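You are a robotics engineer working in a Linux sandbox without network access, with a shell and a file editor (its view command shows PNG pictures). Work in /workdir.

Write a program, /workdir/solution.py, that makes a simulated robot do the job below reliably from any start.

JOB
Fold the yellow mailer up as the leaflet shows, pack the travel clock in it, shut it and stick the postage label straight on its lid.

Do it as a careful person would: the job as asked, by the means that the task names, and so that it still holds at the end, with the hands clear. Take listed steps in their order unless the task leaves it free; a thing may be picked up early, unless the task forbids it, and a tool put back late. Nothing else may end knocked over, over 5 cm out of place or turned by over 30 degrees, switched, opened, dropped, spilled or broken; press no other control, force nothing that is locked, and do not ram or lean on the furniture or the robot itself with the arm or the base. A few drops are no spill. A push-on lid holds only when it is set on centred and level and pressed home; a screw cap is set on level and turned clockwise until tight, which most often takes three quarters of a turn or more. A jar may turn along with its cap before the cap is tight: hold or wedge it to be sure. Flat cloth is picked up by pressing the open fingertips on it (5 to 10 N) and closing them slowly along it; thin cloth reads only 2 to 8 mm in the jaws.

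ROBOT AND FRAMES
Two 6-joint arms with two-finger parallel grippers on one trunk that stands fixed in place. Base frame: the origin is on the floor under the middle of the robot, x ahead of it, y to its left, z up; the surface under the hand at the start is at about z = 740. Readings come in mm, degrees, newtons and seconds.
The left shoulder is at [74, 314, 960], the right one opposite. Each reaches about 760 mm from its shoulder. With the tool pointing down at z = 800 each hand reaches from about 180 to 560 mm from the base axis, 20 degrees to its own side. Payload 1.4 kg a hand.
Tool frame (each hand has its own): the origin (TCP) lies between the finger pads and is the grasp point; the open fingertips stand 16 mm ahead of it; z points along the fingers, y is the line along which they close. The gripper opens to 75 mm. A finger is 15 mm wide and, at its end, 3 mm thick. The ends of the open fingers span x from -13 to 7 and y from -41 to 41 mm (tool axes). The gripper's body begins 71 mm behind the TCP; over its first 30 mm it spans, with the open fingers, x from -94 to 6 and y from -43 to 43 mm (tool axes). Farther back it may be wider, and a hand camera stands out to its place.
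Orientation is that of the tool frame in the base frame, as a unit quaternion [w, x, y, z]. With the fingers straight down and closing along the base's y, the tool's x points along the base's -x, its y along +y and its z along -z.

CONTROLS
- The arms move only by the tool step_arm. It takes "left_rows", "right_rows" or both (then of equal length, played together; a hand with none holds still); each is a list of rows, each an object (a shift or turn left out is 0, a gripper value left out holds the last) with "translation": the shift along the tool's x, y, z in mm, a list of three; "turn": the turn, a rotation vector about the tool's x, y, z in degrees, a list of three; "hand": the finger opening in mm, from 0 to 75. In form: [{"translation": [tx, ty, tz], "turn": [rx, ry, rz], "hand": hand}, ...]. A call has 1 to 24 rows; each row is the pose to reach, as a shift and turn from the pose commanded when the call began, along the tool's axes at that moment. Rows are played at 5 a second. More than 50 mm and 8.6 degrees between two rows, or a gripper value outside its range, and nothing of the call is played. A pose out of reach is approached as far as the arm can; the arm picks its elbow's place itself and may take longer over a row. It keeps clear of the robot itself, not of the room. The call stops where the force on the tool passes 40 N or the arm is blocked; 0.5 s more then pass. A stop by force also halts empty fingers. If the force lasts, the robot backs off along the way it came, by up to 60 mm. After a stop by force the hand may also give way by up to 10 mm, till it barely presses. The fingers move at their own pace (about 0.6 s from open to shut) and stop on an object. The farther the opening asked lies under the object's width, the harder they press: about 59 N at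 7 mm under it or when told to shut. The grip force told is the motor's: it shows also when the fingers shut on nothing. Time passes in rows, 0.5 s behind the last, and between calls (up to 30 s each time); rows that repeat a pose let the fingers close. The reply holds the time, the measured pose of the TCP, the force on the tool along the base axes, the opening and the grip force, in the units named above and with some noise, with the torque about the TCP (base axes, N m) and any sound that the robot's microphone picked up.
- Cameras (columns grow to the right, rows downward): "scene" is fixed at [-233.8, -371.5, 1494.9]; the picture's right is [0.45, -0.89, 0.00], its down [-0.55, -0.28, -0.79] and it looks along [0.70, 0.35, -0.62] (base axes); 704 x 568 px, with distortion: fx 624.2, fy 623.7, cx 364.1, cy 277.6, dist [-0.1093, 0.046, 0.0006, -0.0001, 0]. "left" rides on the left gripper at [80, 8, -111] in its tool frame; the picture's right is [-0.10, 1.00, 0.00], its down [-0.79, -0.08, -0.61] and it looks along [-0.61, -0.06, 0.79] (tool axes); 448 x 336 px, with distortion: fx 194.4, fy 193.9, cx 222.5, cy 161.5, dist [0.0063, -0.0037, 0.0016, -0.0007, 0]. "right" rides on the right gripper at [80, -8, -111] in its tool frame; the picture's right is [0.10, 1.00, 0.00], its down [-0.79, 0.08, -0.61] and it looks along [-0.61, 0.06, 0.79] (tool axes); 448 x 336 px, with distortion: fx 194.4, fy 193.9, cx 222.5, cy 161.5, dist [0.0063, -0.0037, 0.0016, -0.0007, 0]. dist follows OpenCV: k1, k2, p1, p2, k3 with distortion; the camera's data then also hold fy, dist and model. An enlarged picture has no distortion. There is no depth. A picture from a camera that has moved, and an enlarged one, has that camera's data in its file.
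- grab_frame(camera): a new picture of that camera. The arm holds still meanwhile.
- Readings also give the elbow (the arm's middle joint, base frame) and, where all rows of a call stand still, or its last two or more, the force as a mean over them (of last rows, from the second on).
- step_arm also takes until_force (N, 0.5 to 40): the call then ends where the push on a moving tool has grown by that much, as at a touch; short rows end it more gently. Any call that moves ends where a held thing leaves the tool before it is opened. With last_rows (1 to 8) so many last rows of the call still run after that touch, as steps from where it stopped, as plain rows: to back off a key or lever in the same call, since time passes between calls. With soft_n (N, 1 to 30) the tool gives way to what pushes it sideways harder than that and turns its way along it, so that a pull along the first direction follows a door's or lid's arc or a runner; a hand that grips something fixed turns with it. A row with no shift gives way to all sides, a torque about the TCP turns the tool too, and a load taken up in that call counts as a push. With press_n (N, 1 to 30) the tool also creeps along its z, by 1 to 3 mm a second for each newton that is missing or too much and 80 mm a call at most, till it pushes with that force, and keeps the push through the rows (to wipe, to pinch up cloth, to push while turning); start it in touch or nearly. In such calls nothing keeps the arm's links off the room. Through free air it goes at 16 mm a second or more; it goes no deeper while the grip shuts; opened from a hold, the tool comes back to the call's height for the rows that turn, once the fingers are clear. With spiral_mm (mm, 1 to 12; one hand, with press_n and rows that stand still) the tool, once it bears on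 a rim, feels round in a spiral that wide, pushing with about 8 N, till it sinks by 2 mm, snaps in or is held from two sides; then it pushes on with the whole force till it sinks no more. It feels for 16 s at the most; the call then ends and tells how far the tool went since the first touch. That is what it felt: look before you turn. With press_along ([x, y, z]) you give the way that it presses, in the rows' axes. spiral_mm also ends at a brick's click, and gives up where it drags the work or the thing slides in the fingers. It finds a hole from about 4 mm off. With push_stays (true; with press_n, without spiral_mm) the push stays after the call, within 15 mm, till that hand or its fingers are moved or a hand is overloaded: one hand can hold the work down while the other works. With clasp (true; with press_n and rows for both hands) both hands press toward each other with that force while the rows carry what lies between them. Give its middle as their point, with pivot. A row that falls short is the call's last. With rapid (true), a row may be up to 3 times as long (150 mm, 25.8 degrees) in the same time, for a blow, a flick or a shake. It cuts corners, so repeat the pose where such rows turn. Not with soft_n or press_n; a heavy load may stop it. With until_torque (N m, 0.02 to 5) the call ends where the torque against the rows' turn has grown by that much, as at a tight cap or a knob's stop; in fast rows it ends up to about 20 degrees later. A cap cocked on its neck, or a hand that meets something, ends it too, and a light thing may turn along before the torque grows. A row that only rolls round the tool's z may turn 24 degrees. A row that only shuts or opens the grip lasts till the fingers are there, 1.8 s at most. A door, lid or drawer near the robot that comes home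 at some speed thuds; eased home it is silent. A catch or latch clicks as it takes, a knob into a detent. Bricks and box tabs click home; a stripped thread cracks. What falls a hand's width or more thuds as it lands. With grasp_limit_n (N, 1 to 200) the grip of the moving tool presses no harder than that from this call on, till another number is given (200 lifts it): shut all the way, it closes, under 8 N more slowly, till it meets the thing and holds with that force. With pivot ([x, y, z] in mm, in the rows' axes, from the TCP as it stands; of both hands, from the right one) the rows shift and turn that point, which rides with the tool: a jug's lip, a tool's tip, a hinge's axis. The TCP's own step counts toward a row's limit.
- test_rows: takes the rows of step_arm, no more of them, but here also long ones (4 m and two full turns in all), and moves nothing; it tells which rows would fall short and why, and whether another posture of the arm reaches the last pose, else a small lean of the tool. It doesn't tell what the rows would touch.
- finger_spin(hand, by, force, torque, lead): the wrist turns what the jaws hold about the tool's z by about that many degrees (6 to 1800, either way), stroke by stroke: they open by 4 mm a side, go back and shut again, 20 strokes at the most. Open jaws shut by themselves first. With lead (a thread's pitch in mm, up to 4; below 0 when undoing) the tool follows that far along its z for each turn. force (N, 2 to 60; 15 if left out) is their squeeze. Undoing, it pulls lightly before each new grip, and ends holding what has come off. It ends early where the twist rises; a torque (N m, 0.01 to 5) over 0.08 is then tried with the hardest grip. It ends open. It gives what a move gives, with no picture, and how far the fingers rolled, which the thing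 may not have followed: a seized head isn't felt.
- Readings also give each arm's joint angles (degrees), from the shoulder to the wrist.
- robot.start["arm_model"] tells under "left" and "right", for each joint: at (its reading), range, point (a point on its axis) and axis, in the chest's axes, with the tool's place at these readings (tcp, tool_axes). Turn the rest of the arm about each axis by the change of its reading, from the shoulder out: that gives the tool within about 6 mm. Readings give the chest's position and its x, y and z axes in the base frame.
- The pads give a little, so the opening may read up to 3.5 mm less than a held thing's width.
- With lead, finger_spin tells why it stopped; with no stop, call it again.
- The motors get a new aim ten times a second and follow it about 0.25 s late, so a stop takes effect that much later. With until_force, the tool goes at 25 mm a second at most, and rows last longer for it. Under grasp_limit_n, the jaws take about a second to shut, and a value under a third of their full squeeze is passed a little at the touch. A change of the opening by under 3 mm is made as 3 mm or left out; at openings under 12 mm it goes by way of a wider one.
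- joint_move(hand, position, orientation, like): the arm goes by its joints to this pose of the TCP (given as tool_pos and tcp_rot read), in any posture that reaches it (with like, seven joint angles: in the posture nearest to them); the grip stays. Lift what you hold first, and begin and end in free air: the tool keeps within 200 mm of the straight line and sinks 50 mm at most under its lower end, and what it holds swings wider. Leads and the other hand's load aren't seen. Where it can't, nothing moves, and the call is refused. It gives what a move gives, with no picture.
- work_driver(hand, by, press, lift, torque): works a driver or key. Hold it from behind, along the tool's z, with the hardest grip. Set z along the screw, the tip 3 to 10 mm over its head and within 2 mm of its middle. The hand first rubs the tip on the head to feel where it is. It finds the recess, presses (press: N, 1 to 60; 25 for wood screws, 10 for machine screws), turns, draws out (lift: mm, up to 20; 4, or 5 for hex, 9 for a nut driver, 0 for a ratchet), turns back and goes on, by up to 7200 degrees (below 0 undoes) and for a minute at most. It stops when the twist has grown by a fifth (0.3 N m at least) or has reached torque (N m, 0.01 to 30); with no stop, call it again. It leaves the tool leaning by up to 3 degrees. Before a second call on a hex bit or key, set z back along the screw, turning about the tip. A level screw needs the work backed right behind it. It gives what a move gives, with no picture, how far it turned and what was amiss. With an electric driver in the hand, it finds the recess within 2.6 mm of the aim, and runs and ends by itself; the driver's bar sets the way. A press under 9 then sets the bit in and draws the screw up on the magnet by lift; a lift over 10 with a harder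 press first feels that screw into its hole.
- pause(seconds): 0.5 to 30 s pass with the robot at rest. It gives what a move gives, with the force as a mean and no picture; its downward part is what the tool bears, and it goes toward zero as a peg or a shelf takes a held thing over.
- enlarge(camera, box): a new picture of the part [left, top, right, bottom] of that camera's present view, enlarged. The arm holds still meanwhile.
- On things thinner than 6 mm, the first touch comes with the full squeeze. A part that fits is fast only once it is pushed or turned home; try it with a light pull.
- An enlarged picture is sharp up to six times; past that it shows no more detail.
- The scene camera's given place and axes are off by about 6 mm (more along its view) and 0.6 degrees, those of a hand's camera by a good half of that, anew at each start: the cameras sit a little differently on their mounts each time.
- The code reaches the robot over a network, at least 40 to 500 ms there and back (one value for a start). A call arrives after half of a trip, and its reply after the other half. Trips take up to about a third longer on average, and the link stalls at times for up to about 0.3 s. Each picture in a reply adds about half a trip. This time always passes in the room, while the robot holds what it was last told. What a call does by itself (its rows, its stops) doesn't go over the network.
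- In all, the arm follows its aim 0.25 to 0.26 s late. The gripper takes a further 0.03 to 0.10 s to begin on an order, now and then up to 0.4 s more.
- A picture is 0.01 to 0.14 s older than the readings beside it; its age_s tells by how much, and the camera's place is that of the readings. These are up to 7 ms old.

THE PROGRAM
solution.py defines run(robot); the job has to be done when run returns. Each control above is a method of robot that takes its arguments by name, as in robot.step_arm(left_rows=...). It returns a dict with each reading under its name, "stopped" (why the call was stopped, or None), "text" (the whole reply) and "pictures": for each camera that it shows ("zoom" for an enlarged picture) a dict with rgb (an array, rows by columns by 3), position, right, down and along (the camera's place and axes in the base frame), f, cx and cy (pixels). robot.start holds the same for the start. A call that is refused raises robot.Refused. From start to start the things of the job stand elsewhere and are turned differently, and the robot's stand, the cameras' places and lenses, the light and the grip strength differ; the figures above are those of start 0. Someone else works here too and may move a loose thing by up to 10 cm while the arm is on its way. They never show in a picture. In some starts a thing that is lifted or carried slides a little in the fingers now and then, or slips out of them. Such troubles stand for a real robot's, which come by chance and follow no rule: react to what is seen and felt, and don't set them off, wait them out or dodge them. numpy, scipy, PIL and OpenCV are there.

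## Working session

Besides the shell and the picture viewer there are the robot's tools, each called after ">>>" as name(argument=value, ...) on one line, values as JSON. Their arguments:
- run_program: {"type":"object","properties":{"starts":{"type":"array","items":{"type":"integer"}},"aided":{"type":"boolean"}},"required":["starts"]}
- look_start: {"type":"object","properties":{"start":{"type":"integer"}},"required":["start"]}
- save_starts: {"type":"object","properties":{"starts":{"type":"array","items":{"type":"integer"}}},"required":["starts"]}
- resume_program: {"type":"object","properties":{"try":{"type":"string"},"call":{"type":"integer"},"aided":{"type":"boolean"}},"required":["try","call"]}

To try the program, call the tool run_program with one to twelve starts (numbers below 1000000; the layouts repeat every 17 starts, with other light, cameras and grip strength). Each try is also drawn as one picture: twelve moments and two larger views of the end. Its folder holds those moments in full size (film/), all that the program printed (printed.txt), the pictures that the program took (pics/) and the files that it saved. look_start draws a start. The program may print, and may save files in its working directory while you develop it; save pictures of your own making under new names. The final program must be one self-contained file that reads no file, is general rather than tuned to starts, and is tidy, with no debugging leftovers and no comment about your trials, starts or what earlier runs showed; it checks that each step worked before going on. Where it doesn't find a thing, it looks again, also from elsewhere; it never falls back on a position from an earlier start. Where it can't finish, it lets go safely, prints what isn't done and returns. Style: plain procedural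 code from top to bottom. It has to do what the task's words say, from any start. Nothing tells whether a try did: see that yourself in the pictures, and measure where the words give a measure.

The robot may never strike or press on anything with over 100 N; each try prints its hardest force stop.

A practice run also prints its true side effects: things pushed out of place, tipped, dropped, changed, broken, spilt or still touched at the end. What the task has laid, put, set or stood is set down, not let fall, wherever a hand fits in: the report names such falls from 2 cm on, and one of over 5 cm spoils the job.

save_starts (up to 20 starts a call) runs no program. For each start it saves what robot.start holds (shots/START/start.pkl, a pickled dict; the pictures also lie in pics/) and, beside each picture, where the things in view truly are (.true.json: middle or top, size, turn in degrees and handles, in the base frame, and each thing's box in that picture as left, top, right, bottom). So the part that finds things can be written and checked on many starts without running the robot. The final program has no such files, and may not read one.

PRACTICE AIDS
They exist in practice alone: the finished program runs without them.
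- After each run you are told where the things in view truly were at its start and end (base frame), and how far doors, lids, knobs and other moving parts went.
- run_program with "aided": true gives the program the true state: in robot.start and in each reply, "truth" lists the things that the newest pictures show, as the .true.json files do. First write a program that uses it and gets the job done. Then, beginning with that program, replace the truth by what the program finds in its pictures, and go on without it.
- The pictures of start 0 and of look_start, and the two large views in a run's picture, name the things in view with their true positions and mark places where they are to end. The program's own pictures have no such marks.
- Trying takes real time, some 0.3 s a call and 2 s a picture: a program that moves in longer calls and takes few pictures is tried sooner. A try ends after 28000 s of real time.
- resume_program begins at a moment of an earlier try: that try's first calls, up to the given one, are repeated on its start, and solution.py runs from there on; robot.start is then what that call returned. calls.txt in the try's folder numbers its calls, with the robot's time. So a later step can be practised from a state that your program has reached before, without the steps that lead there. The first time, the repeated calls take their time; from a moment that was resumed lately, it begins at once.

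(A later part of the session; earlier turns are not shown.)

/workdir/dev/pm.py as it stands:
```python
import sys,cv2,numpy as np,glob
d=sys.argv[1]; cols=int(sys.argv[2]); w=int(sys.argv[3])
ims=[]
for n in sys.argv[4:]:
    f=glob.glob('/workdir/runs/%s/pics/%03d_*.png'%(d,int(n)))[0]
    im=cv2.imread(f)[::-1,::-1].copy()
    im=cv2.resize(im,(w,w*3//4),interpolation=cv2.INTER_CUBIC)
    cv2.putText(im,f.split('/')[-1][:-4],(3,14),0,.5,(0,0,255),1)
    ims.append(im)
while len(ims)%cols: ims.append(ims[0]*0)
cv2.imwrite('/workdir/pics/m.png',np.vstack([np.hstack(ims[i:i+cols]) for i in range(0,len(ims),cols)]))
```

View /workdir/pics/m.png

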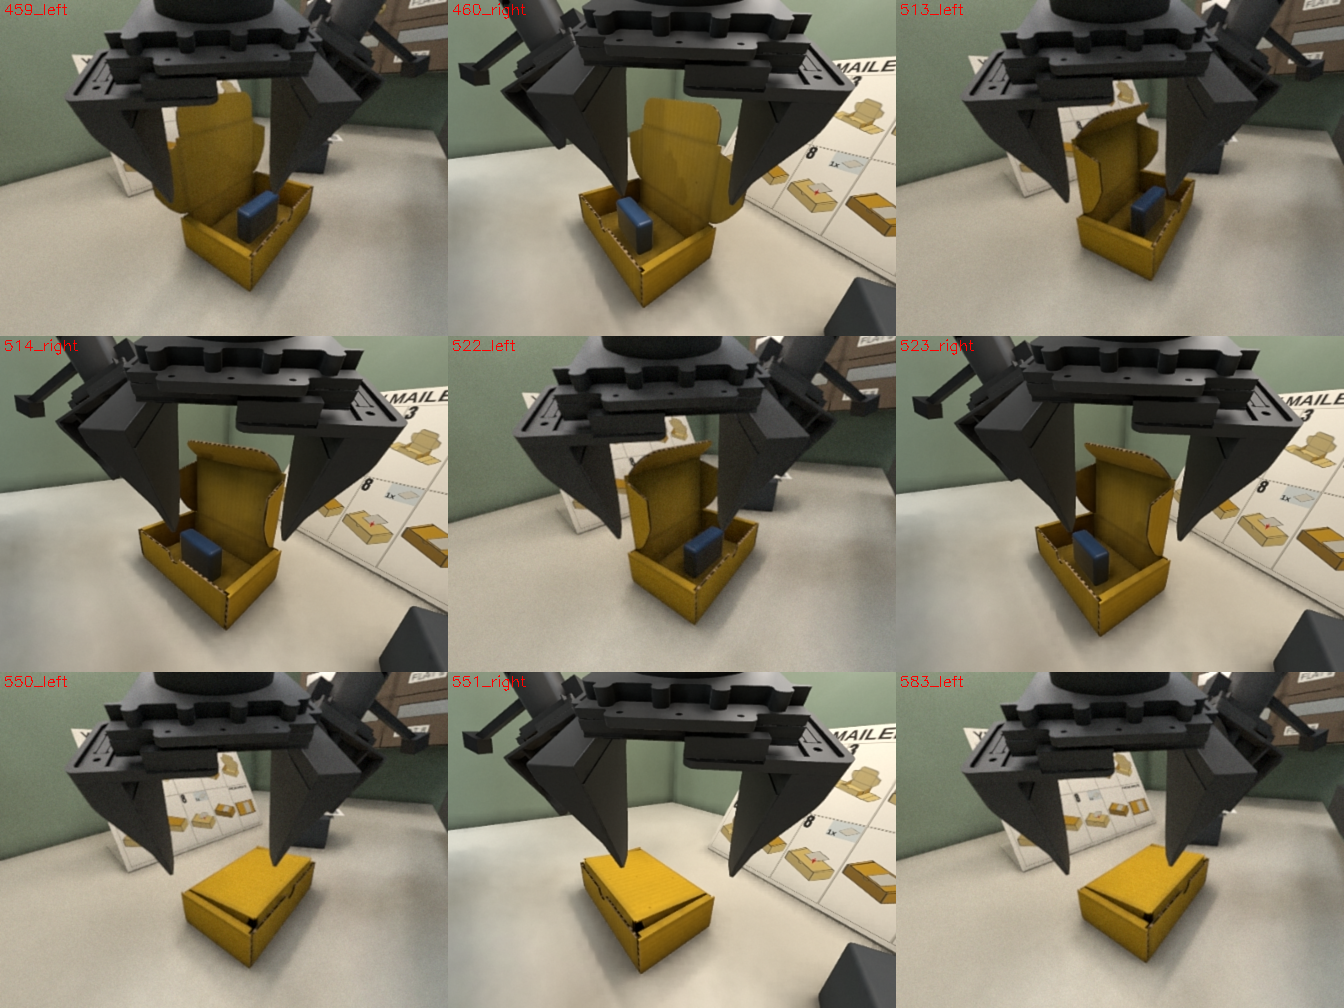

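```bash
cd /workdir && sed -n 385,410p runs/100_start209/calls.txt | tr '\n' ';'; python3 dev/pm.py 100_start209 3 448 434 436 438; cat dev/devtools.py; cat dev/x.py; cat mk
```

```text
385 826.4 s step_arm;386 826.5 s grab_frame;387 828.3 s step_arm;388 828.4 s grab_frame;389 830.6 s step_arm;390 833.5 s step_arm;391 834.7 s step_arm;392 838.0 s step_arm;393 839.5 s step_arm;394 842.2 s step_arm;395 844.2 s step_arm;396 845.1 s step_arm;397 845.9 s step_arm;398 847.4 s step_arm;399 848.6 s step_arm;400 849.9 s step_arm;401 851.1 s step_arm;402 852.4 s step_arm;403 853.2 s joint_move;404 854.1 s joint_move;405 857.0 s step_arm;406 859.0 s step_arm;407 861.1 s step_arm;408 861.3 s grab_frame;409 861.5 s grab_frame;410 866.8 s step_arm;import pickle, os, sys, time
np.set_printoptions(suppress=True, precision=2, linewidth=200)
DEV = {'calls': 0, 'truth': {}, 'out': None}
SHORT = {'front wall': 'F', 'back wall': 'B', 'lid': 'L', 'tuck flap': 'T'}
for _s in ('left', 'right'):
    for _n, _k in (('outer wall', 'o'), ('wall top', 't'), ('inner wall', 'i'), ('front ear', 'fe'), ('back ear', 'be'), ('lid wing', 'w')):
        SHORT[_s + ' ' + _n] = _s[0] + _k


STAGES = 'calibrate slide_blank slide_box move_clock raise_wing break_creases set_back_wall set_front_wall fold_ears raise_side_wall roll_side_wall pinch_side_wall seat_tab lock_side_wall inspect fold_wing bend_tuck fork_tuck lower_lid press_lid take_clock pack_clock take_label lay_label'


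def note(*a):
    if DEV['out'] is None:
        DEV['out'] = open('notes.txt', 'a')
    print(*a, file=DEV['out'], flush=True)


class Spy:
    def __init__(self, robot):
        self.robot = robot; self.start = robot.start; self.Refused = robot.Refused
        self.take(robot.start)

    def take(self, r):
        DEV['truth'] = {t['name']: t for t in r.get('truth', [])}
        DEV.setdefault('seen', {}).update(DEV['truth'])
        DEV.setdefault('things', {}).update({n: t for n, t in DEV['truth'].items() if n in ('travel clock', 'label feeder', 'postage label')})

    def __getattr__(self, name):
        def call(**kw):
            r = getattr(self.robot, name)(**kw)
            DEV['calls'] += 1
            self.take(r)
            return r
        return call


def truth_text():
    T = DEV['truth']
    if 'yellow mailer' not in T:
        return ''
    m = T['yellow mailer']
    head = 'M %g %g %g y%g t%g ' % (*m['centre'], m['yaw'], m['tilt'])
    head, DEV['head'] = head if head != DEV.get('head') else '', head
    last, out = DEV.setdefault('last', {}), []
    for n, k in SHORT.items():
        if 'yellow mailer ' + n in T and abs(T['yellow mailer ' + n]['now'] - last.get(k, 0)) > DEV.get('step', 1.5):
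            last[k] = T['yellow mailer ' + n]['now']; out.append('%s=%d' % (k, round(last[k])))
    return head + '| ' + ' '.join(out)


def truth_M():
    m = DEV['truth']['yellow mailer']
    return flat(m['centre'][0], m['centre'][1], m['yaw'])


def heard():
    r = S['reply']
    known = ('time', 'left_', 'right_', 'chest', 'left joints allow', 'right joints allow')
    extra = [l for l in r['text'].split('\n') if not l.startswith(known)]
    if 'M' in S:
        Mi = inv(S['M'])
        o = '#%d t%.0f ' % (DEV['calls'], r['time'])
        for side in SIDES:
            P = DEV.get('point', {}).get(side, TIP)
            p = apply(Mi @ tool(side), P)
            moved = np.linalg.norm(p - DEV.get(side, 0)) > 2 or np.abs(S['cmd'][side] - DEV.get(side + 'c', 0)).max() > .01 or abs(opening(side) - DEV.get(side + 'o', 0)) > .5
            if moved:
                DEV[side] = p; DEV[side + 'c'] = S['cmd'][side]; DEV[side + 'o'] = opening(side)
                o += '%s(%.0f %.0f %.0f) e(%.0f %.0f %.0f) f(%.0f %.0f %.0f) o%.1f ' % (side[0].upper(), *p, *(p - apply(Mi @ S['aim'][side], P)), *felt(side), opening(side))
        note(o.replace('-0 ','0 ').replace('-0)','0)'), truth_text(), warnings(), *extra)
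    if DEV.get('strict') and (r['stopped'] and 'held thing' not in r['stopped'] or 'out of reach' in r['text']):
        raise SystemExit('stopped')


def keep(view):
    d = {k: v for k, v in view.items()}
    d['rgb'] = cv2.imencode('.png', view['rgb'])[1]
    d['truth'] = DEV['truth']; d['M'] = S.get('M'); d['angles'] = dict(S.get('angles', {}))
    os.makedirs('views', exist_ok=True)
    pickle.dump(d, open('views/%04d_%s.pkl' % (DEV['calls'], view['name']), 'wb'))


def shot(centre=(0, 0, 30), size=170, hands=()):
    v = dict(S['scene0']); v['pose'] = camera_pose(v)
    c = apply(S['M'], centre); q = project(v, c); w = size * v['f'] / np.linalg.norm(c - v['pose'][:3, 3])
    look('scene', [max(0, q[0] - w), max(0, q[1] - .8 * w), min(704, q[0] + w), min(568, q[1] + .8 * w)])
    for h in hands:
        look(h)


def checkpoint(name):
    state = {k: v for k, v in S.items() if k != 'robot'}
    state['reply'] = {k: v for k, v in S['reply'].items() if k != 'pictures'}
    pickle.dump((state, DEV['calls'], S['robot'].start), open('cp_%s.pkl' % name, 'wb'))


def staged(f):
    def g(*a, **k):
        r = f(*a, **k)
        checkpoint(DEV['calls'])
        if 'DRY' not in globals():
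            note('==', f.__name__, *[v for v in a if isinstance(v, str)], DEV['calls'], r if isinstance(r, (int, float)) else '')
        return r
    g.__name__ = f.__name__
    return g


def dev_begin(robot, restore=None):
    spy = Spy(robot)
    for n in STAGES.split():
        if n in globals():
            globals()[n] = staged(globals()[n])
    if isinstance(restore, list):
        restore = min(restore, key=lambda r: abs(pickle.load(open('/workdir/runs/%s/cp_%s.pkl' % r, 'rb'))[0]['reply']['time'] - robot.start.get('time', 0)))
    if restore:
        state, DEV['calls'], spy.start = pickle.load(open('/workdir/runs/%s/cp_%s.pkl' % restore, 'rb'))
        S['adrift'] = set(); S['caught'] = []; S.update(state); S['robot'] = spy
    else:
        begin(spy)
        S['scene0'] = robot.start['pictures']['scene']


def zoom(side, p, size=40):
    v = dict(S['robot'].start['pictures'][side])
    v['pose'] = camera_pose(v) if side == 'scene' else tool(side) @ twist(S['cal'][side][12:18]) @ S['mount'][side]
    c = apply(S['M'], p); q = project(v, c); w = max(size * v['f'] / np.linalg.norm(c - v['pose'][:3, 3]), 20)
    H, W = v['rgb'].shape[:2]
    w = min(w, W / 2 - 1)
    q = np.clip(q, [w, .75 * w], [W - w, H - .75 * w])
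    return look(side, [q[0] - w, q[1] - .75 * w, q[0] + w, q[1] + .75 * w])


TRUE = {'front': 'front wall', 'back': 'back wall', 'lid': 'lid', 'tuck': 'tuck flap'}
for _s in ('left', 'right'):
    for _n, _k in (('outer wall', 'outer'), ('wall top', 'top'), ('inner wall', 'inner'), ('front ear',) * 2, ('back ear',) * 2, ('lid wing', 'wing')):
        TRUE[_s + ' ' + _k] = _s + ' ' + _n


def fitted(score, stray, D):
    T = DEV.get('seen', {}); last = DEV.setdefault('fit', {}); out = []
    for n, a in S['angles'].items():
        t = T.get('yellow mailer ' + TRUE[n], {}).get('now')
        if abs(a - last.get(n, 0)) > 4 or t is not None and abs(t - a) > 6 and n not in S['locked']:
            last[n] = a; out.append('%s=%.0f/%s' % (SHORT[TRUE[n]], a, '' if t is None else round(t)))
    note('  fit %.2f s%.3f d(%.0f %.0f %.1f)' % (score, stray, *D[:2, 3], yaw_of(D)), *out)


def felt(side):
    q = joints(side)
    T, p, a = chain(side, q)
    goal = T @ inv(read_pose(side)) @ S['cmd'][side]
    c = q.copy()
    for _ in range(5):
        U, p2, a2 = chain(side, c)
        c += np.linalg.lstsq(np.c_[np.radians(np.cross(a2, U[:3, 3] - p2)), a2].T, np.r_[goal[:3, 3] - U[:3, 3], rotvec(goal[:3, :3] @ U[:3, :3].T)], rcond=1e-3)[0]
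    behind = c - q - S['lag'][side][1] * weight_torque(side, q) - S['lag'][side][2] - S['lag'][side][0] * S['way'][side]
    give = np.degrees(np.cross(a, apply(T, TIP) - p) / 1000 / STIFFNESS[:, None])
    return S['M'][:3, :3].T @ np.linalg.lstsq(give, behind, rcond=None)[0]


def cloud(gap):
    key = ('cloud', round(gap))
    if key not in DEV:
        out = []
        for part in hand_parts(gap):
            c = part.reshape(2, 2, 2, 3)
            n = [2 + int(np.linalg.norm(np.diff(c, axis=k), axis=3).max() / 9) for k in range(3)]
            w = [np.c_[1 - np.linspace(0, 1, k), np.linspace(0, 1, k)] for k in n]
            g = np.einsum('ia,jb,kc,abcd->ijkd', *w, c)
            m = np.ones(n, bool); m[1:-1, 1:-1, 1:-1] = False
            out.append(g[m])
        DEV[key] = np.concatenate(out)
    return DEV[key]


def warn(key, value):
    w = DEV.setdefault('warn', {})
    w[key] = min(w.get(key, 1e9), value)


def warnings():
    return ' '.join('!%s=%.0f' % kv for kv in DEV.pop('warn', {}).items())


def slab_gap(U, p, c):
    f = lambda C: np.hypot(np.maximum(C[:, 0] - 130, 0), np.maximum(C[:, 2] - 850, 0)) - 30
    return min((f(apply(U, c)) + 10 * (c[:, 0] > 60)).min(), f(p[3:5]).min() - 44, p[3, 0] - 147)


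def planned(goals):
    from scipy.spatial import cKDTree
    P = {}
    for side in SIDES:
        T, gap = goals[side][:2] if side in goals else (S['aim'][side], None)
        gap = S['hand'][side] if gap is None else gap
        c = cloud(gap)
        U, p, a = true_chain(side, S['q'][side], S['cal'][side], weight_torque(side, S['q'][side]))
        push = goals[side][2] if side in goals else S['push'][side]
        Uc, pc, ac = chain(side, S['q'][side] + np.degrees(np.cross(a, apply(U, TIP) - p) @ push / 1000 / STIFFNESS))
        ball = np.array([unit(v) for v in np.random.RandomState(0).randn(40, 3)]) * 45
        pm, am = (pc, ac) if side in goals else chain(side, S['q'][side])[1:]
        ax = -SIGN[side] * am[4]; e = unit(np.cross(ax, [.3, .2, 1])); g = np.cross(ax, e)
        motor = [pm[4] + h * ax + k * (cosd(t) * e + sind(t) * g) for h in (-30, 5, 38) for t in range(0, 360, 20) for k in (38, 19)]
        P[side] = np.concatenate([apply(T, c), motor] + [ball + x for x in (p[3], (p[3] + p[4]) / 2, (2 * p[3] + p[2]) / 3)])
        if 'DRY' in globals() and side in goals:
            far = (P[side][:, 0] - .3 * (P[side][:, 2] - TABLE)).max()
            if far > 555:
                warn(side[0] + 'board', 600 - far)
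        if side in goals:
            short = np.linalg.norm(untwist(inv(U) @ T))
            if short > 2:
                warn(side[0] + 'short', -short)
            low = P[side][:len(c)][c[:, 2] < -30, 2].min() - TABLE
            if low < DEV.get('low', 10):
                warn(side[0] + 'table', low)
            x = slab_gap(Uc, pc, cloud(max(gap, DEV.get('g0', S['hand'])[side])))
            if x < 14:
                warn(side[0] + 'slab', x)
            if 'DRY' in globals():
                from scipy.spatial import ConvexHull
                if ('hull', round(gap)) not in DEV:
                    DEV['hull', round(gap)] = [ConvexHull(part).equations for part in hand_parts(gap)]
                for name, U in panel_poses(S['angles']).items():
                    if ('grid', name) not in DEV:
                        r, k = np.nonzero(PANEL_MAP[::3, ::3] == NAMES.index(name))
                        DEV['grid', name] = np.c_[k * 3 - 250, r * 3 - 250, np.full(len(r), 1.5)]
                    g = apply(inv(T) @ S['M'] @ U, DEV['grid', name])
                    depth = min((g @ e[:, :3].T + e[:, 3]).max(1).min() for e in DEV['hull', round(gap)])
                    w = apply(S['M'] @ U, DEV['grid', name]) - p[4]
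                    h = -SIGN[side] * w @ a[4]
                    r = np.sqrt(np.maximum((w ** 2).sum(1) - h ** 2, 0))
                    wrist = np.maximum(np.maximum(h - 38, -60 - h), r - 34).min()
                    if wrist < DEV.get('wrist', 8):
                        warn(side[0] + 'wrist' + (SHORT[TRUE[name]] if name in TRUE else name), wrist)
                    if depth < DEV.get('depth', 1.5):
                        warn(side[0] + ':' + (SHORT[TRUE[name]] if name in TRUE else name), depth)
            for name, t in DEV.get('things', {}).items():
                d = np.linalg.norm(np.maximum(np.abs(apply(inv(flat(*t['centre'][:2], t['yaw'], t['centre'][2])), P[side])) - np.array(t['size']) / 2, 0), axis=1).min()
                if d < 10:
                    warn(side[0] + name.split()[1], d)
    dd, ii = cKDTree(P['left']).query(P['right'], distance_upper_bound=30)
    d = dd.min()
    if d < DEV.get("apart", 14):
        if DEV.get('where'):
            print('   near', apply(inv(S['M']), P['right'][dd.argmin()]), len(P['left']) - ii[dd.argmin()], len(dd) - dd.argmin())
        warn('hands', d)


def okay(side, T, gap=0, floor=8):
    c = hand_parts(gap).reshape(-1, 3)
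    return apply(T, c[c[:, 2] < -30])[:, 2].min() > TABLE + floor and wrist_points(side, T, gap) is not None


def span(values, test):
    good = [v for v in values if test(v)]
    return '%d..%d' % (good[0], good[-1]) if good else '-'




def dry(**a):
    if 'DRY' in globals():
        S['angles'].update({n: a[SHORT[TRUE[n]]] for n in TRUE if SHORT[TRUE[n]] in a})


def full(robot):
    spy = Spy(robot)
    for n in STAGES.split():
        globals()[n] = staged(globals()[n])
    DEV['step'] = 2
    DEV['point'] = {s: pad(s) for s in SIDES}
    S['scene0'] = robot.start['pictures']['scene']
    main(spy)


main = run
def run(robot):
    dev_begin(robot,('096_start60','109'))
    side='left'; gap=40; finger=1; heading=0; x=116.8
    DEV['point'] = {side: pad(side, gap)}; DEV['step']=.4
    inward = finger * np.array([-cosd(heading), -sind(heading), 0])
    move(at('left', (140, 110, 80), 10, 5, 10), at('right', (60, 135, 90), 90, 35))
    hold_down('right', 35, 148, 70, 35, 20)
    def trial(y=156, force=6, d=(2.5,1.5,0), turn=(10,9,0), rows=4, lean=(0,22,38), tilt=(10,10,26), pic=0, drift=0):
        note('>>', force, d, turn, tilt, drift)
        push = own(side, force * inward)
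        def stance(past, z, k=0):
            return at(side, np.array([x, y + drift * lean[k] / 38, z]) + past * inward, heading + finger * turn[k], lean[k], finger * tilt[k], pad(side, finger * gap))
        go(side, [stance(-11, 30), stance(-10, 8)], gap)
        go(side, [(stance(past, 0), share * push - d[0] * Z) for past, share in ((-10, 0), (2, .4), (-1, 1))], mm=4, rows=3)
        if pic: zoom(side, (-x, y, 0), 25)
        if pic:
            go(side, [(stance(-1, 0, 1), push - d[1] * Z)], rows=rows); zoom(side, (-x, y, 0), 25)
            go(side, [(stance(1, 0, 2), push - d[2] * Z)], rows=rows); zoom(side, (-x, y, 0), 25)
        else:
            go(side, [(stance(-1, 0, 1), push - d[1] * Z), (stance(1, 0, 2), push - d[2] * Z)], rows=rows)
        note('   =>', DEV['seen']['yellow mailer left lid wing']['now'])
        go(side, [stance(-14, 2, 2), stance(-14, 30, 2)])
    for v in (dict(), dict(force=8, d=(3,2.5,1.2)), dict(force=8, d=(3,2.5,1.2), turn=(15,14,5), tilt=(8,8,26)), dict(force=10, d=(3.5,3,2), turn=(15,14,5), tilt=(8,8,26))):
        for drift in (-12, -6, 0, 3, 7):
            trial(drift=drift, **v)
#!/bin/bash
cd /workdir; cat src/[a-y]_*.py dev/devtools.py dev/${1:-x}.py > solution.py; python3 -c "import solution"; date
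```

View /workdir/pics/m.png

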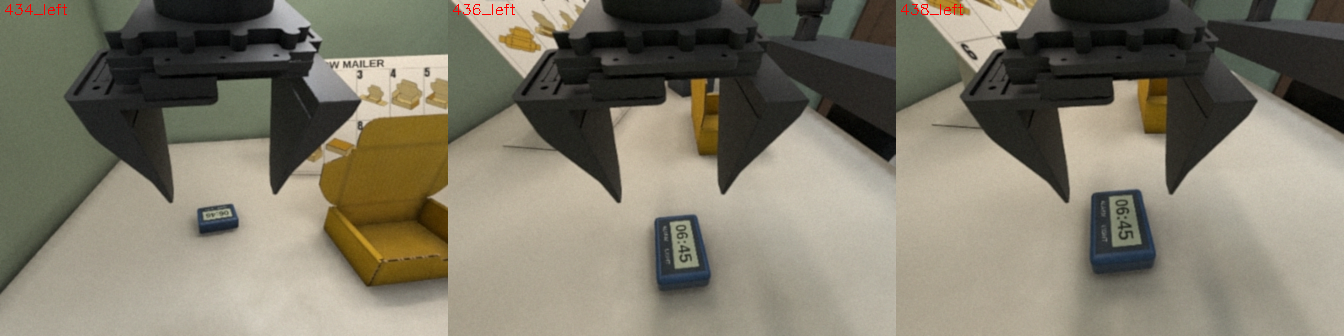

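```bash
cd /workdir && cat > solution.py <<'E'
def run(robot):
    r = robot.start
    print([l for l in r['text'].split('\n') if not l.startswith(('right', 'chest'))], r['stopped'])
    for cam in ('left', 'right', 'scene'):
        r = robot.grab_frame(camera=cam)
        for t in r.get('truth', []):
            if t['name'] in ('travel clock', 'yellow mailer') and cam == 'left':
                print(cam, {k: v for k, v in t.items() if k in ('name', 'centre', 'yaw', 'tilt')})
E
grep -l "held thing" runs/0[6-9]*/notes.txt | head -40; grep -h -B3 -A6 "== take_clock" runs/099_start40/notes.txt | cut -c1-200; for d in runs/0[89]*_start*; do [ -f $d/notes.txt ] && echo -n "$(basename $d):$(grep -c '== take_clock' $d/notes.txt)/$(grep -c '== move_clock' $d/notes.txt) "; done
```

```text
runs/060_start8/notes.txt
runs/062_start8/notes.txt
runs/064_start8/notes.txt
runs/072_start0/notes.txt
runs/072_start10/notes.txt
runs/072_start7/notes.txt
runs/082_start1/notes.txt
runs/088_start19/notes.txt
runs/088_start34/notes.txt
runs/099_start40/notes.txt
#360 t808 L(-366 -34 3) e(2 -2 -1) f(0 0 0) o75.1  |  !lclock=7
#361 t811 L(-367 -35 2) e(1 -2 -1) f(0 0 1) o49.3  |  !lclock=0
#362 t813 L(-369 -31 15) e(-1 2 0) f(0 0 0) o49.3  |  !lclock=0
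== take_clock 362 12
#363 t816 L(-158 -29 21) e(-2 -2 0) f(0 0 -1) o49.3  |  !lclock=0
#364 t818 L(-147 -29 68) e(-1 -2 -1) f(0 0 1) o49.3  |  !lclock=0
#365 t822 L(-5 -13 66) e(1 -1 -2) f(0 0 1) o49.3  |  !lclock=0
#366 t823 L(-4 -6 14) e(2 -3 5) f(0 1 -4) o49.3  |  !lclock=0
#367 t825 L(-5 -6 14) e(1 -3 5) f(0 1 -6) o49.3  |  !lclock=0
#368 t826 L(-5 -4 11) e(1 -1 2) f(0 1 -2) o58.5  M 369 89 741 y-90 t0 |  !lclock=0
080_start7:0/0 081_start0:0/0 082_start1:1/0 082_start2:1/0 082_start3:2/0 082_start4:0/0 082_start5:2/1 082_start6:2/0 083_start4:0/0 084_start11:1/0 084_start13:1/0 084_start14:1/0 084_start15:1/0 084_start16:1/0 084_start8:1/0 085_start15:0/0 086_start11:0/0 087_start17:1/0 087_start21:1/0 087_start24:1/0 087_start26:1/0 087_start27:2/1 087_start29:1/0 088_start18:1/0 088_start19:1/0 088_start20:1/0 088_start22:2/1 088_start34:1/0 088_start46:1/0 090_start18:0/0 091_start18:0/0 092_start18:0/0 093_start25:2/0 093_start30:1/0 093_start33:1/0 093_start38:1/0 093_start43:1/0 093_start44:3/1 094_start43:0/0 095_start43:0/0 096_start30:1/0 096_start40:1/0 096_start43:1/0 096_start47:1/0 096_start58:1/0 096_start60:0/0 097_start60:0/0 098_start60:0/0 099_start36:1/0 099_start39:2/1 099_start40:1/0 099_start55:1/0 099_start60:1/0 099_start61:1/0 
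```

>>> resume_program(try="100_start209", call=394, aided=true)

```text
start 209: the program ran to its end; ended at 843 s after 3 calls; force stops 0; side effects: lp clock is still touched; picture: runs/101_start209/film.png
truly, at the start (base frame, mm): yellow mailer middle [317.0, 93.0, 741.0], turned -110.0 degrees; travel clock middle [331.0, 342.0, 752.0], turned 95.0 degrees; yellow mailer inside top [321.0, 91.0, 743.0], turned -110.0 degrees; postage label middle [385.0, -232.0, 815.0], turned -67.0 degrees; yellow mailer left inner wall middle [373.0, 249.0, 741.0], turned to 0.0 degrees (shut 90.0, open 0.0); yellow mailer left wall top middle [364.0, 224.0, 741.0], turned to -0.0 degrees (shut 90.0, open 0.0); yellow mailer left outer wall middle [355.0, 199.0, 741.0], turned to -0.0 degrees (shut 90.0, open 0.0); yellow mailer left front ear middle [283.0, 218.0, 741.0], turned to -0.0 degrees (shut 90.0, open 0.0); yellow mailer right wall top middle [270.0, -39.0, 741.0], turned to 0.0 degrees (shut 90.0, open 0.0); yellow mailer right outer wall middle [280.0, -13.0, 741.0], turned to -0.0 degrees (shut 90.0, open 0.0); yellow mailer right inner wall middle [262.0, -64.0, 741.0], turned to 0.0 degrees (shut 90.0, open 0.0); yellow mailer left back ear middle [423.0, 169.0, 741.0], turned to 0.0 degrees (shut 90.0, open 0.0); yellow mailer right front ear middle [212.0, 17.0, 741.0], turned to -0.0 degrees (shut 90.0, open 0.0); yellow mailer right back ear middle [351.0, -33.0, 741.0], turned to 0.0 degrees (shut 90.0, open 0.0); yellow mailer front wall middle [246.0, 118.0, 741.0], turned to 0.0 degrees (shut 90.0, open 0.0); yellow mailer back wall middle [389.0, 67.0, 741.0], turned to -0.0 degrees (shut 90.0, open 0.0)
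truly, at the end (base frame, mm): yellow mailer middle [386.0, 73.0, 741.0], turned -90.0 degrees; travel clock middle [357.0, 79.0, 816.0], turned 89.0 degrees; yellow mailer inside top [390.0, 73.0, 743.0], turned -90.0 degrees; postage label middle [385.0, -232.0, 815.0], turned -67.0 degrees; yellow mailer front wall middle [335.0, 73.0, 765.0], turned to 90.4 degrees (shut 90.0, open 0.0); yellow mailer lid middle [439.0, 72.0, 839.0], turned to -1.0 degrees (shut 90.0, open 0.0); yellow mailer left wall top middle [387.0, 158.0, 790.0], turned to 88.1 degrees (shut 90.0, open 0.0); yellow mailer left front ear middle [357.0, 158.0, 764.0], turned to 89.4 degrees (shut 90.0, open 0.0); yellow mailer left inner wall middle [387.0, 154.0, 767.0], turned to 91.0 degrees (shut 90.0, open 0.0); yellow mailer back wall middle [438.0, 72.0, 766.0], turned to 89.3 degrees (shut 90.0, open 0.0); yellow mailer right wall top middle [385.0, -12.0, 789.0], turned to 92.2 degrees (shut 90.0, open 0.0); yellow mailer left outer wall middle [387.0, 161.0, 766.0], turned to 89.4 degrees (shut 90.0, open 0.0); yellow mailer right inner wall middle [385.0, -9.0, 766.0], turned to 87.0 degrees (shut 90.0, open 0.0); yellow mailer right lid wing middle [439.0, -22.0, 841.0], turned to 0.5 degrees (shut 90.0, open 0.0); yellow mailer right outer wall middle [385.0, -16.0, 766.0], turned to 89.4 degrees (shut 90.0, open 0.0); yellow mailer right back ear middle [415.0, -13.0, 764.0], turned to 89.4 degrees (shut 90.0, open 0.0)
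truly, parts that move: yellow mailer left inner wall turns from 90 (shut) to 0 (open) degrees: 0 at the start, 0 to 121.9 on the way, 91 at the end; yellow mailer left wall top turns from 90 (shut) to 0 (open) degrees: -0 at the start, -0.1 to 90.8 on the way, 88.1 at the end; yellow mailer left outer wall turns from 90 (shut) to 0 (open) degrees: -0 at the start, -0 to 93.7 on the way, 89.4 at the end; yellow mailer left front ear turns from 90 (shut) to 0 (open) degrees: -0 at the start, -1.5 to 145.1 on the way, 89.4 at the end; yellow mailer right wall top turns from 90 (shut) to 0 (open) degrees: 0 at the start, 0 to 98.7 on the way, 92.2 at the end; yellow mailer right outer wall turns from 90 (shut) to 0 (open) degrees: -0 at the start, -0 to 90.6 on the way, 89.4 at the end; yellow mailer right inner wall turns from 90 (shut) to 0 (open) degrees: 0 at the start, 0 to 109 on the way, 87 at the end; yellow mailer left back ear turns from 90 (shut) to 0 (open) degrees: 0 at the start, -6.4 to 137.5 on the way, 89.4 at the end
['time: 842.2', 'left_tool_pos: [353.8, 64.3, 829.3]', 'left_tcp_rot: [0.15, 0.708, 0.69, -0.009]', 'left_force: [-0.7, 0.9, -0.5]', 'left_wrist_torque: [-0.01, 0.01, -0.02]', 'left_opening: 49.5', 'left_gripper_force: 40.6', 'left_joint angles: [42.9, 22.3, 0.0, 114.1, 26.5, 88.1, -48.4]', 'left_elbow: [148.1, 217.9, 1203.9]', 'left hand out of reach, approached as far as the arm can: row 10 (row 10: the arm would meet the other arm; short by 5.0 mm and 0.0 degrees)', "left joints allow a turn about the tool's z of: [0.0, -170.0]"] None
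left {'name': 'yellow mailer', 'centre': [386.0, 73.0, 741.0], 'yaw': -90.0, 'tilt': 0}
left {'name': 'travel clock', 'centre': [357.0, 79.0, 816.0], 'yaw': 89.0, 'tilt': 8}
```

>>> resume_program(try="100_start210", call=363, aided=true)

```text
start 210: the program ran to its end; ended at 805 s after 3 calls; force stops 0; side effects: lp clock is still touched; picture: runs/102_start210/film.png
truly, at the start (base frame, mm): yellow mailer middle [282.0, 45.0, 741.0], turned -92.0 degrees; travel clock middle [341.0, 452.0, 752.0], turned 136.0 degrees; yellow mailer inside top [286.0, 45.0, 743.0], turned -92.0 degrees; postage label middle [366.0, -165.0, 815.0], turned -124.0 degrees; yellow mailer right outer wall middle [278.0, -67.0, 741.0], turned to -0.0 degrees (shut 90.0, open 0.0); yellow mailer right wall top middle [277.0, -94.0, 741.0], turned to 0.0 degrees (shut 90.0, open 0.0); yellow mailer right front ear middle [204.0, -59.0, 741.0], turned to -0.0 degrees (shut 90.0, open 0.0); yellow mailer right back ear middle [352.0, -64.0, 741.0], turned to 0.0 degrees (shut 90.0, open 0.0); yellow mailer left inner wall middle [289.0, 212.0, 741.0], turned to 0.0 degrees (shut 90.0, open 0.0); yellow mailer right inner wall middle [276.0, -121.0, 741.0], turned to 0.0 degrees (shut 90.0, open 0.0); yellow mailer front wall middle [207.0, 48.0, 741.0], turned to 0.0 degrees (shut 90.0, open 0.0); yellow mailer back wall middle [358.0, 42.0, 741.0], turned to -0.0 degrees (shut 90.0, open 0.0); yellow mailer left wall top middle [288.0, 185.0, 741.0], turned to -0.0 degrees (shut 90.0, open 0.0); yellow mailer left outer wall middle [287.0, 158.0, 741.0], turned to -0.0 degrees (shut 90.0, open 0.0); yellow mailer left back ear middle [360.0, 149.0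, 741.0], turned to 0.0 degrees (shut 90.0, open 0.0); yellow mailer right lid wing middle [429.0, -54.0, 741.0], turned to 0.0 degrees (shut 90.0, open 0.0)
truly, at the end (base frame, mm): yellow mailer middle [373.0, 88.0, 741.0], turned -89.0 degrees; travel clock middle [344.0, 227.0, 803.0], turned 92.0 degrees; yellow mailer inside top [377.0, 88.0, 743.0], turned -89.0 degrees; postage label middle [366.0, -165.0, 815.0], turned -124.0 degrees; yellow mailer left wall top middle [371.0, 173.0, 790.0], turned to 82.8 degrees (shut 90.0, open 0.0); yellow mailer left outer wall middle [371.0, 176.0, 766.0], turned to 89.4 degrees (shut 90.0, open 0.0); yellow mailer left inner wall middle [372.0, 169.0, 767.0], turned to 96.3 degrees (shut 90.0, open 0.0); yellow mailer left lid wing middle [424.0, 183.0, 841.0], turned to 2.6 degrees (shut 90.0, open 0.0); yellow mailer right lid wing middle [428.0, -5.0, 841.0], turned to 1.3 degrees (shut 90.0, open 0.0); yellow mailer right wall top middle [375.0, 3.0, 789.0], turned to 92.0 degrees (shut 90.0, open 0.0); yellow mailer right outer wall middle [375.0, -1.0, 766.0], turned to 89.4 degrees (shut 90.0, open 0.0); yellow mailer right front ear middle [346.0, 2.0, 764.0], turned to 89.4 degrees (shut 90.0, open 0.0); yellow mailer right inner wall middle [375.0, 7.0, 766.0], turned to 87.1 degrees (shut 90.0, open 0.0); yellow mailer front wall middle [322.0, 87.0, 765.0], turned to 90.6 degrees (shut 90.0, open 0.0); yellow mailer lid middle [427.0, 89.0, 839.0], turned to -0.8 degrees (shut 90.0, open 0.0); label feeder middle [400.0, -188.0, 777.0], turned -124.0 degrees
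truly, parts that move: yellow mailer right outer wall turns from 90 (shut) to 0 (open) degrees: -0 at the start, -0 to 90.5 on the way, 89.4 at the end; yellow mailer right wall top turns from 90 (shut) to 0 (open) degrees: 0 at the start, 0 to 98.8 on the way, 92 at the end; yellow mailer right front ear turns from 90 (shut) to 0 (open) degrees: -0 at the start, -1.3 to 144.3 on the way, 89.4 at the end; yellow mailer right back ear turns from 90 (shut) to 0 (open) degrees: 0 at the start, -6.8 to 132.3 on the way, 89.4 at the end; yellow mailer left inner wall turns from 90 (shut) to 0 (open) degrees: 0 at the start, 0 to 121.5 on the way, 96.3 at the end; yellow mailer right inner wall turns from 90 (shut) to 0 (open) degrees: 0 at the start, 0 to 109 on the way, 87.1 at the end; yellow mailer front wall turns from 90 (shut) to 0 (open) degrees: 0 at the start, 0 to 134.8 on the way, 90.6 at the end; yellow mailer back wall turns from 90 (shut) to 0 (open) degrees: -0 at the start, -0.5 to 89.3 on the way, 89.3 at the end
['time: 803.4', 'left_tool_pos: [337.5, 234.2, 820.2]', 'left_tcp_rot: [0.095, 0.67, 0.734, -0.05]', 'left_force: [0.2, 0.7, -1.2]', 'left_wrist_torque: [-0.02, 0.0, -0.05]', 'left_opening: 49.2', 'left_gripper_force: 42.4', 'left_joint angles: [15.7, 11.0, 0.0, 130.3, 31.5, 80.0, -68.5]', 'left_elbow: [127.9, 281.0, 1219.0]', "left joints allow a turn about the tool's z of: [40.0, -200.0]"] None
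left {'name': 'yellow mailer', 'centre': [373.0, 88.0, 741.0], 'yaw': -89.0, 'tilt': 0}
left {'name': 'travel clock', 'centre': [344.0, 227.0, 803.0], 'yaw': 92.0, 'tilt': 5}
```

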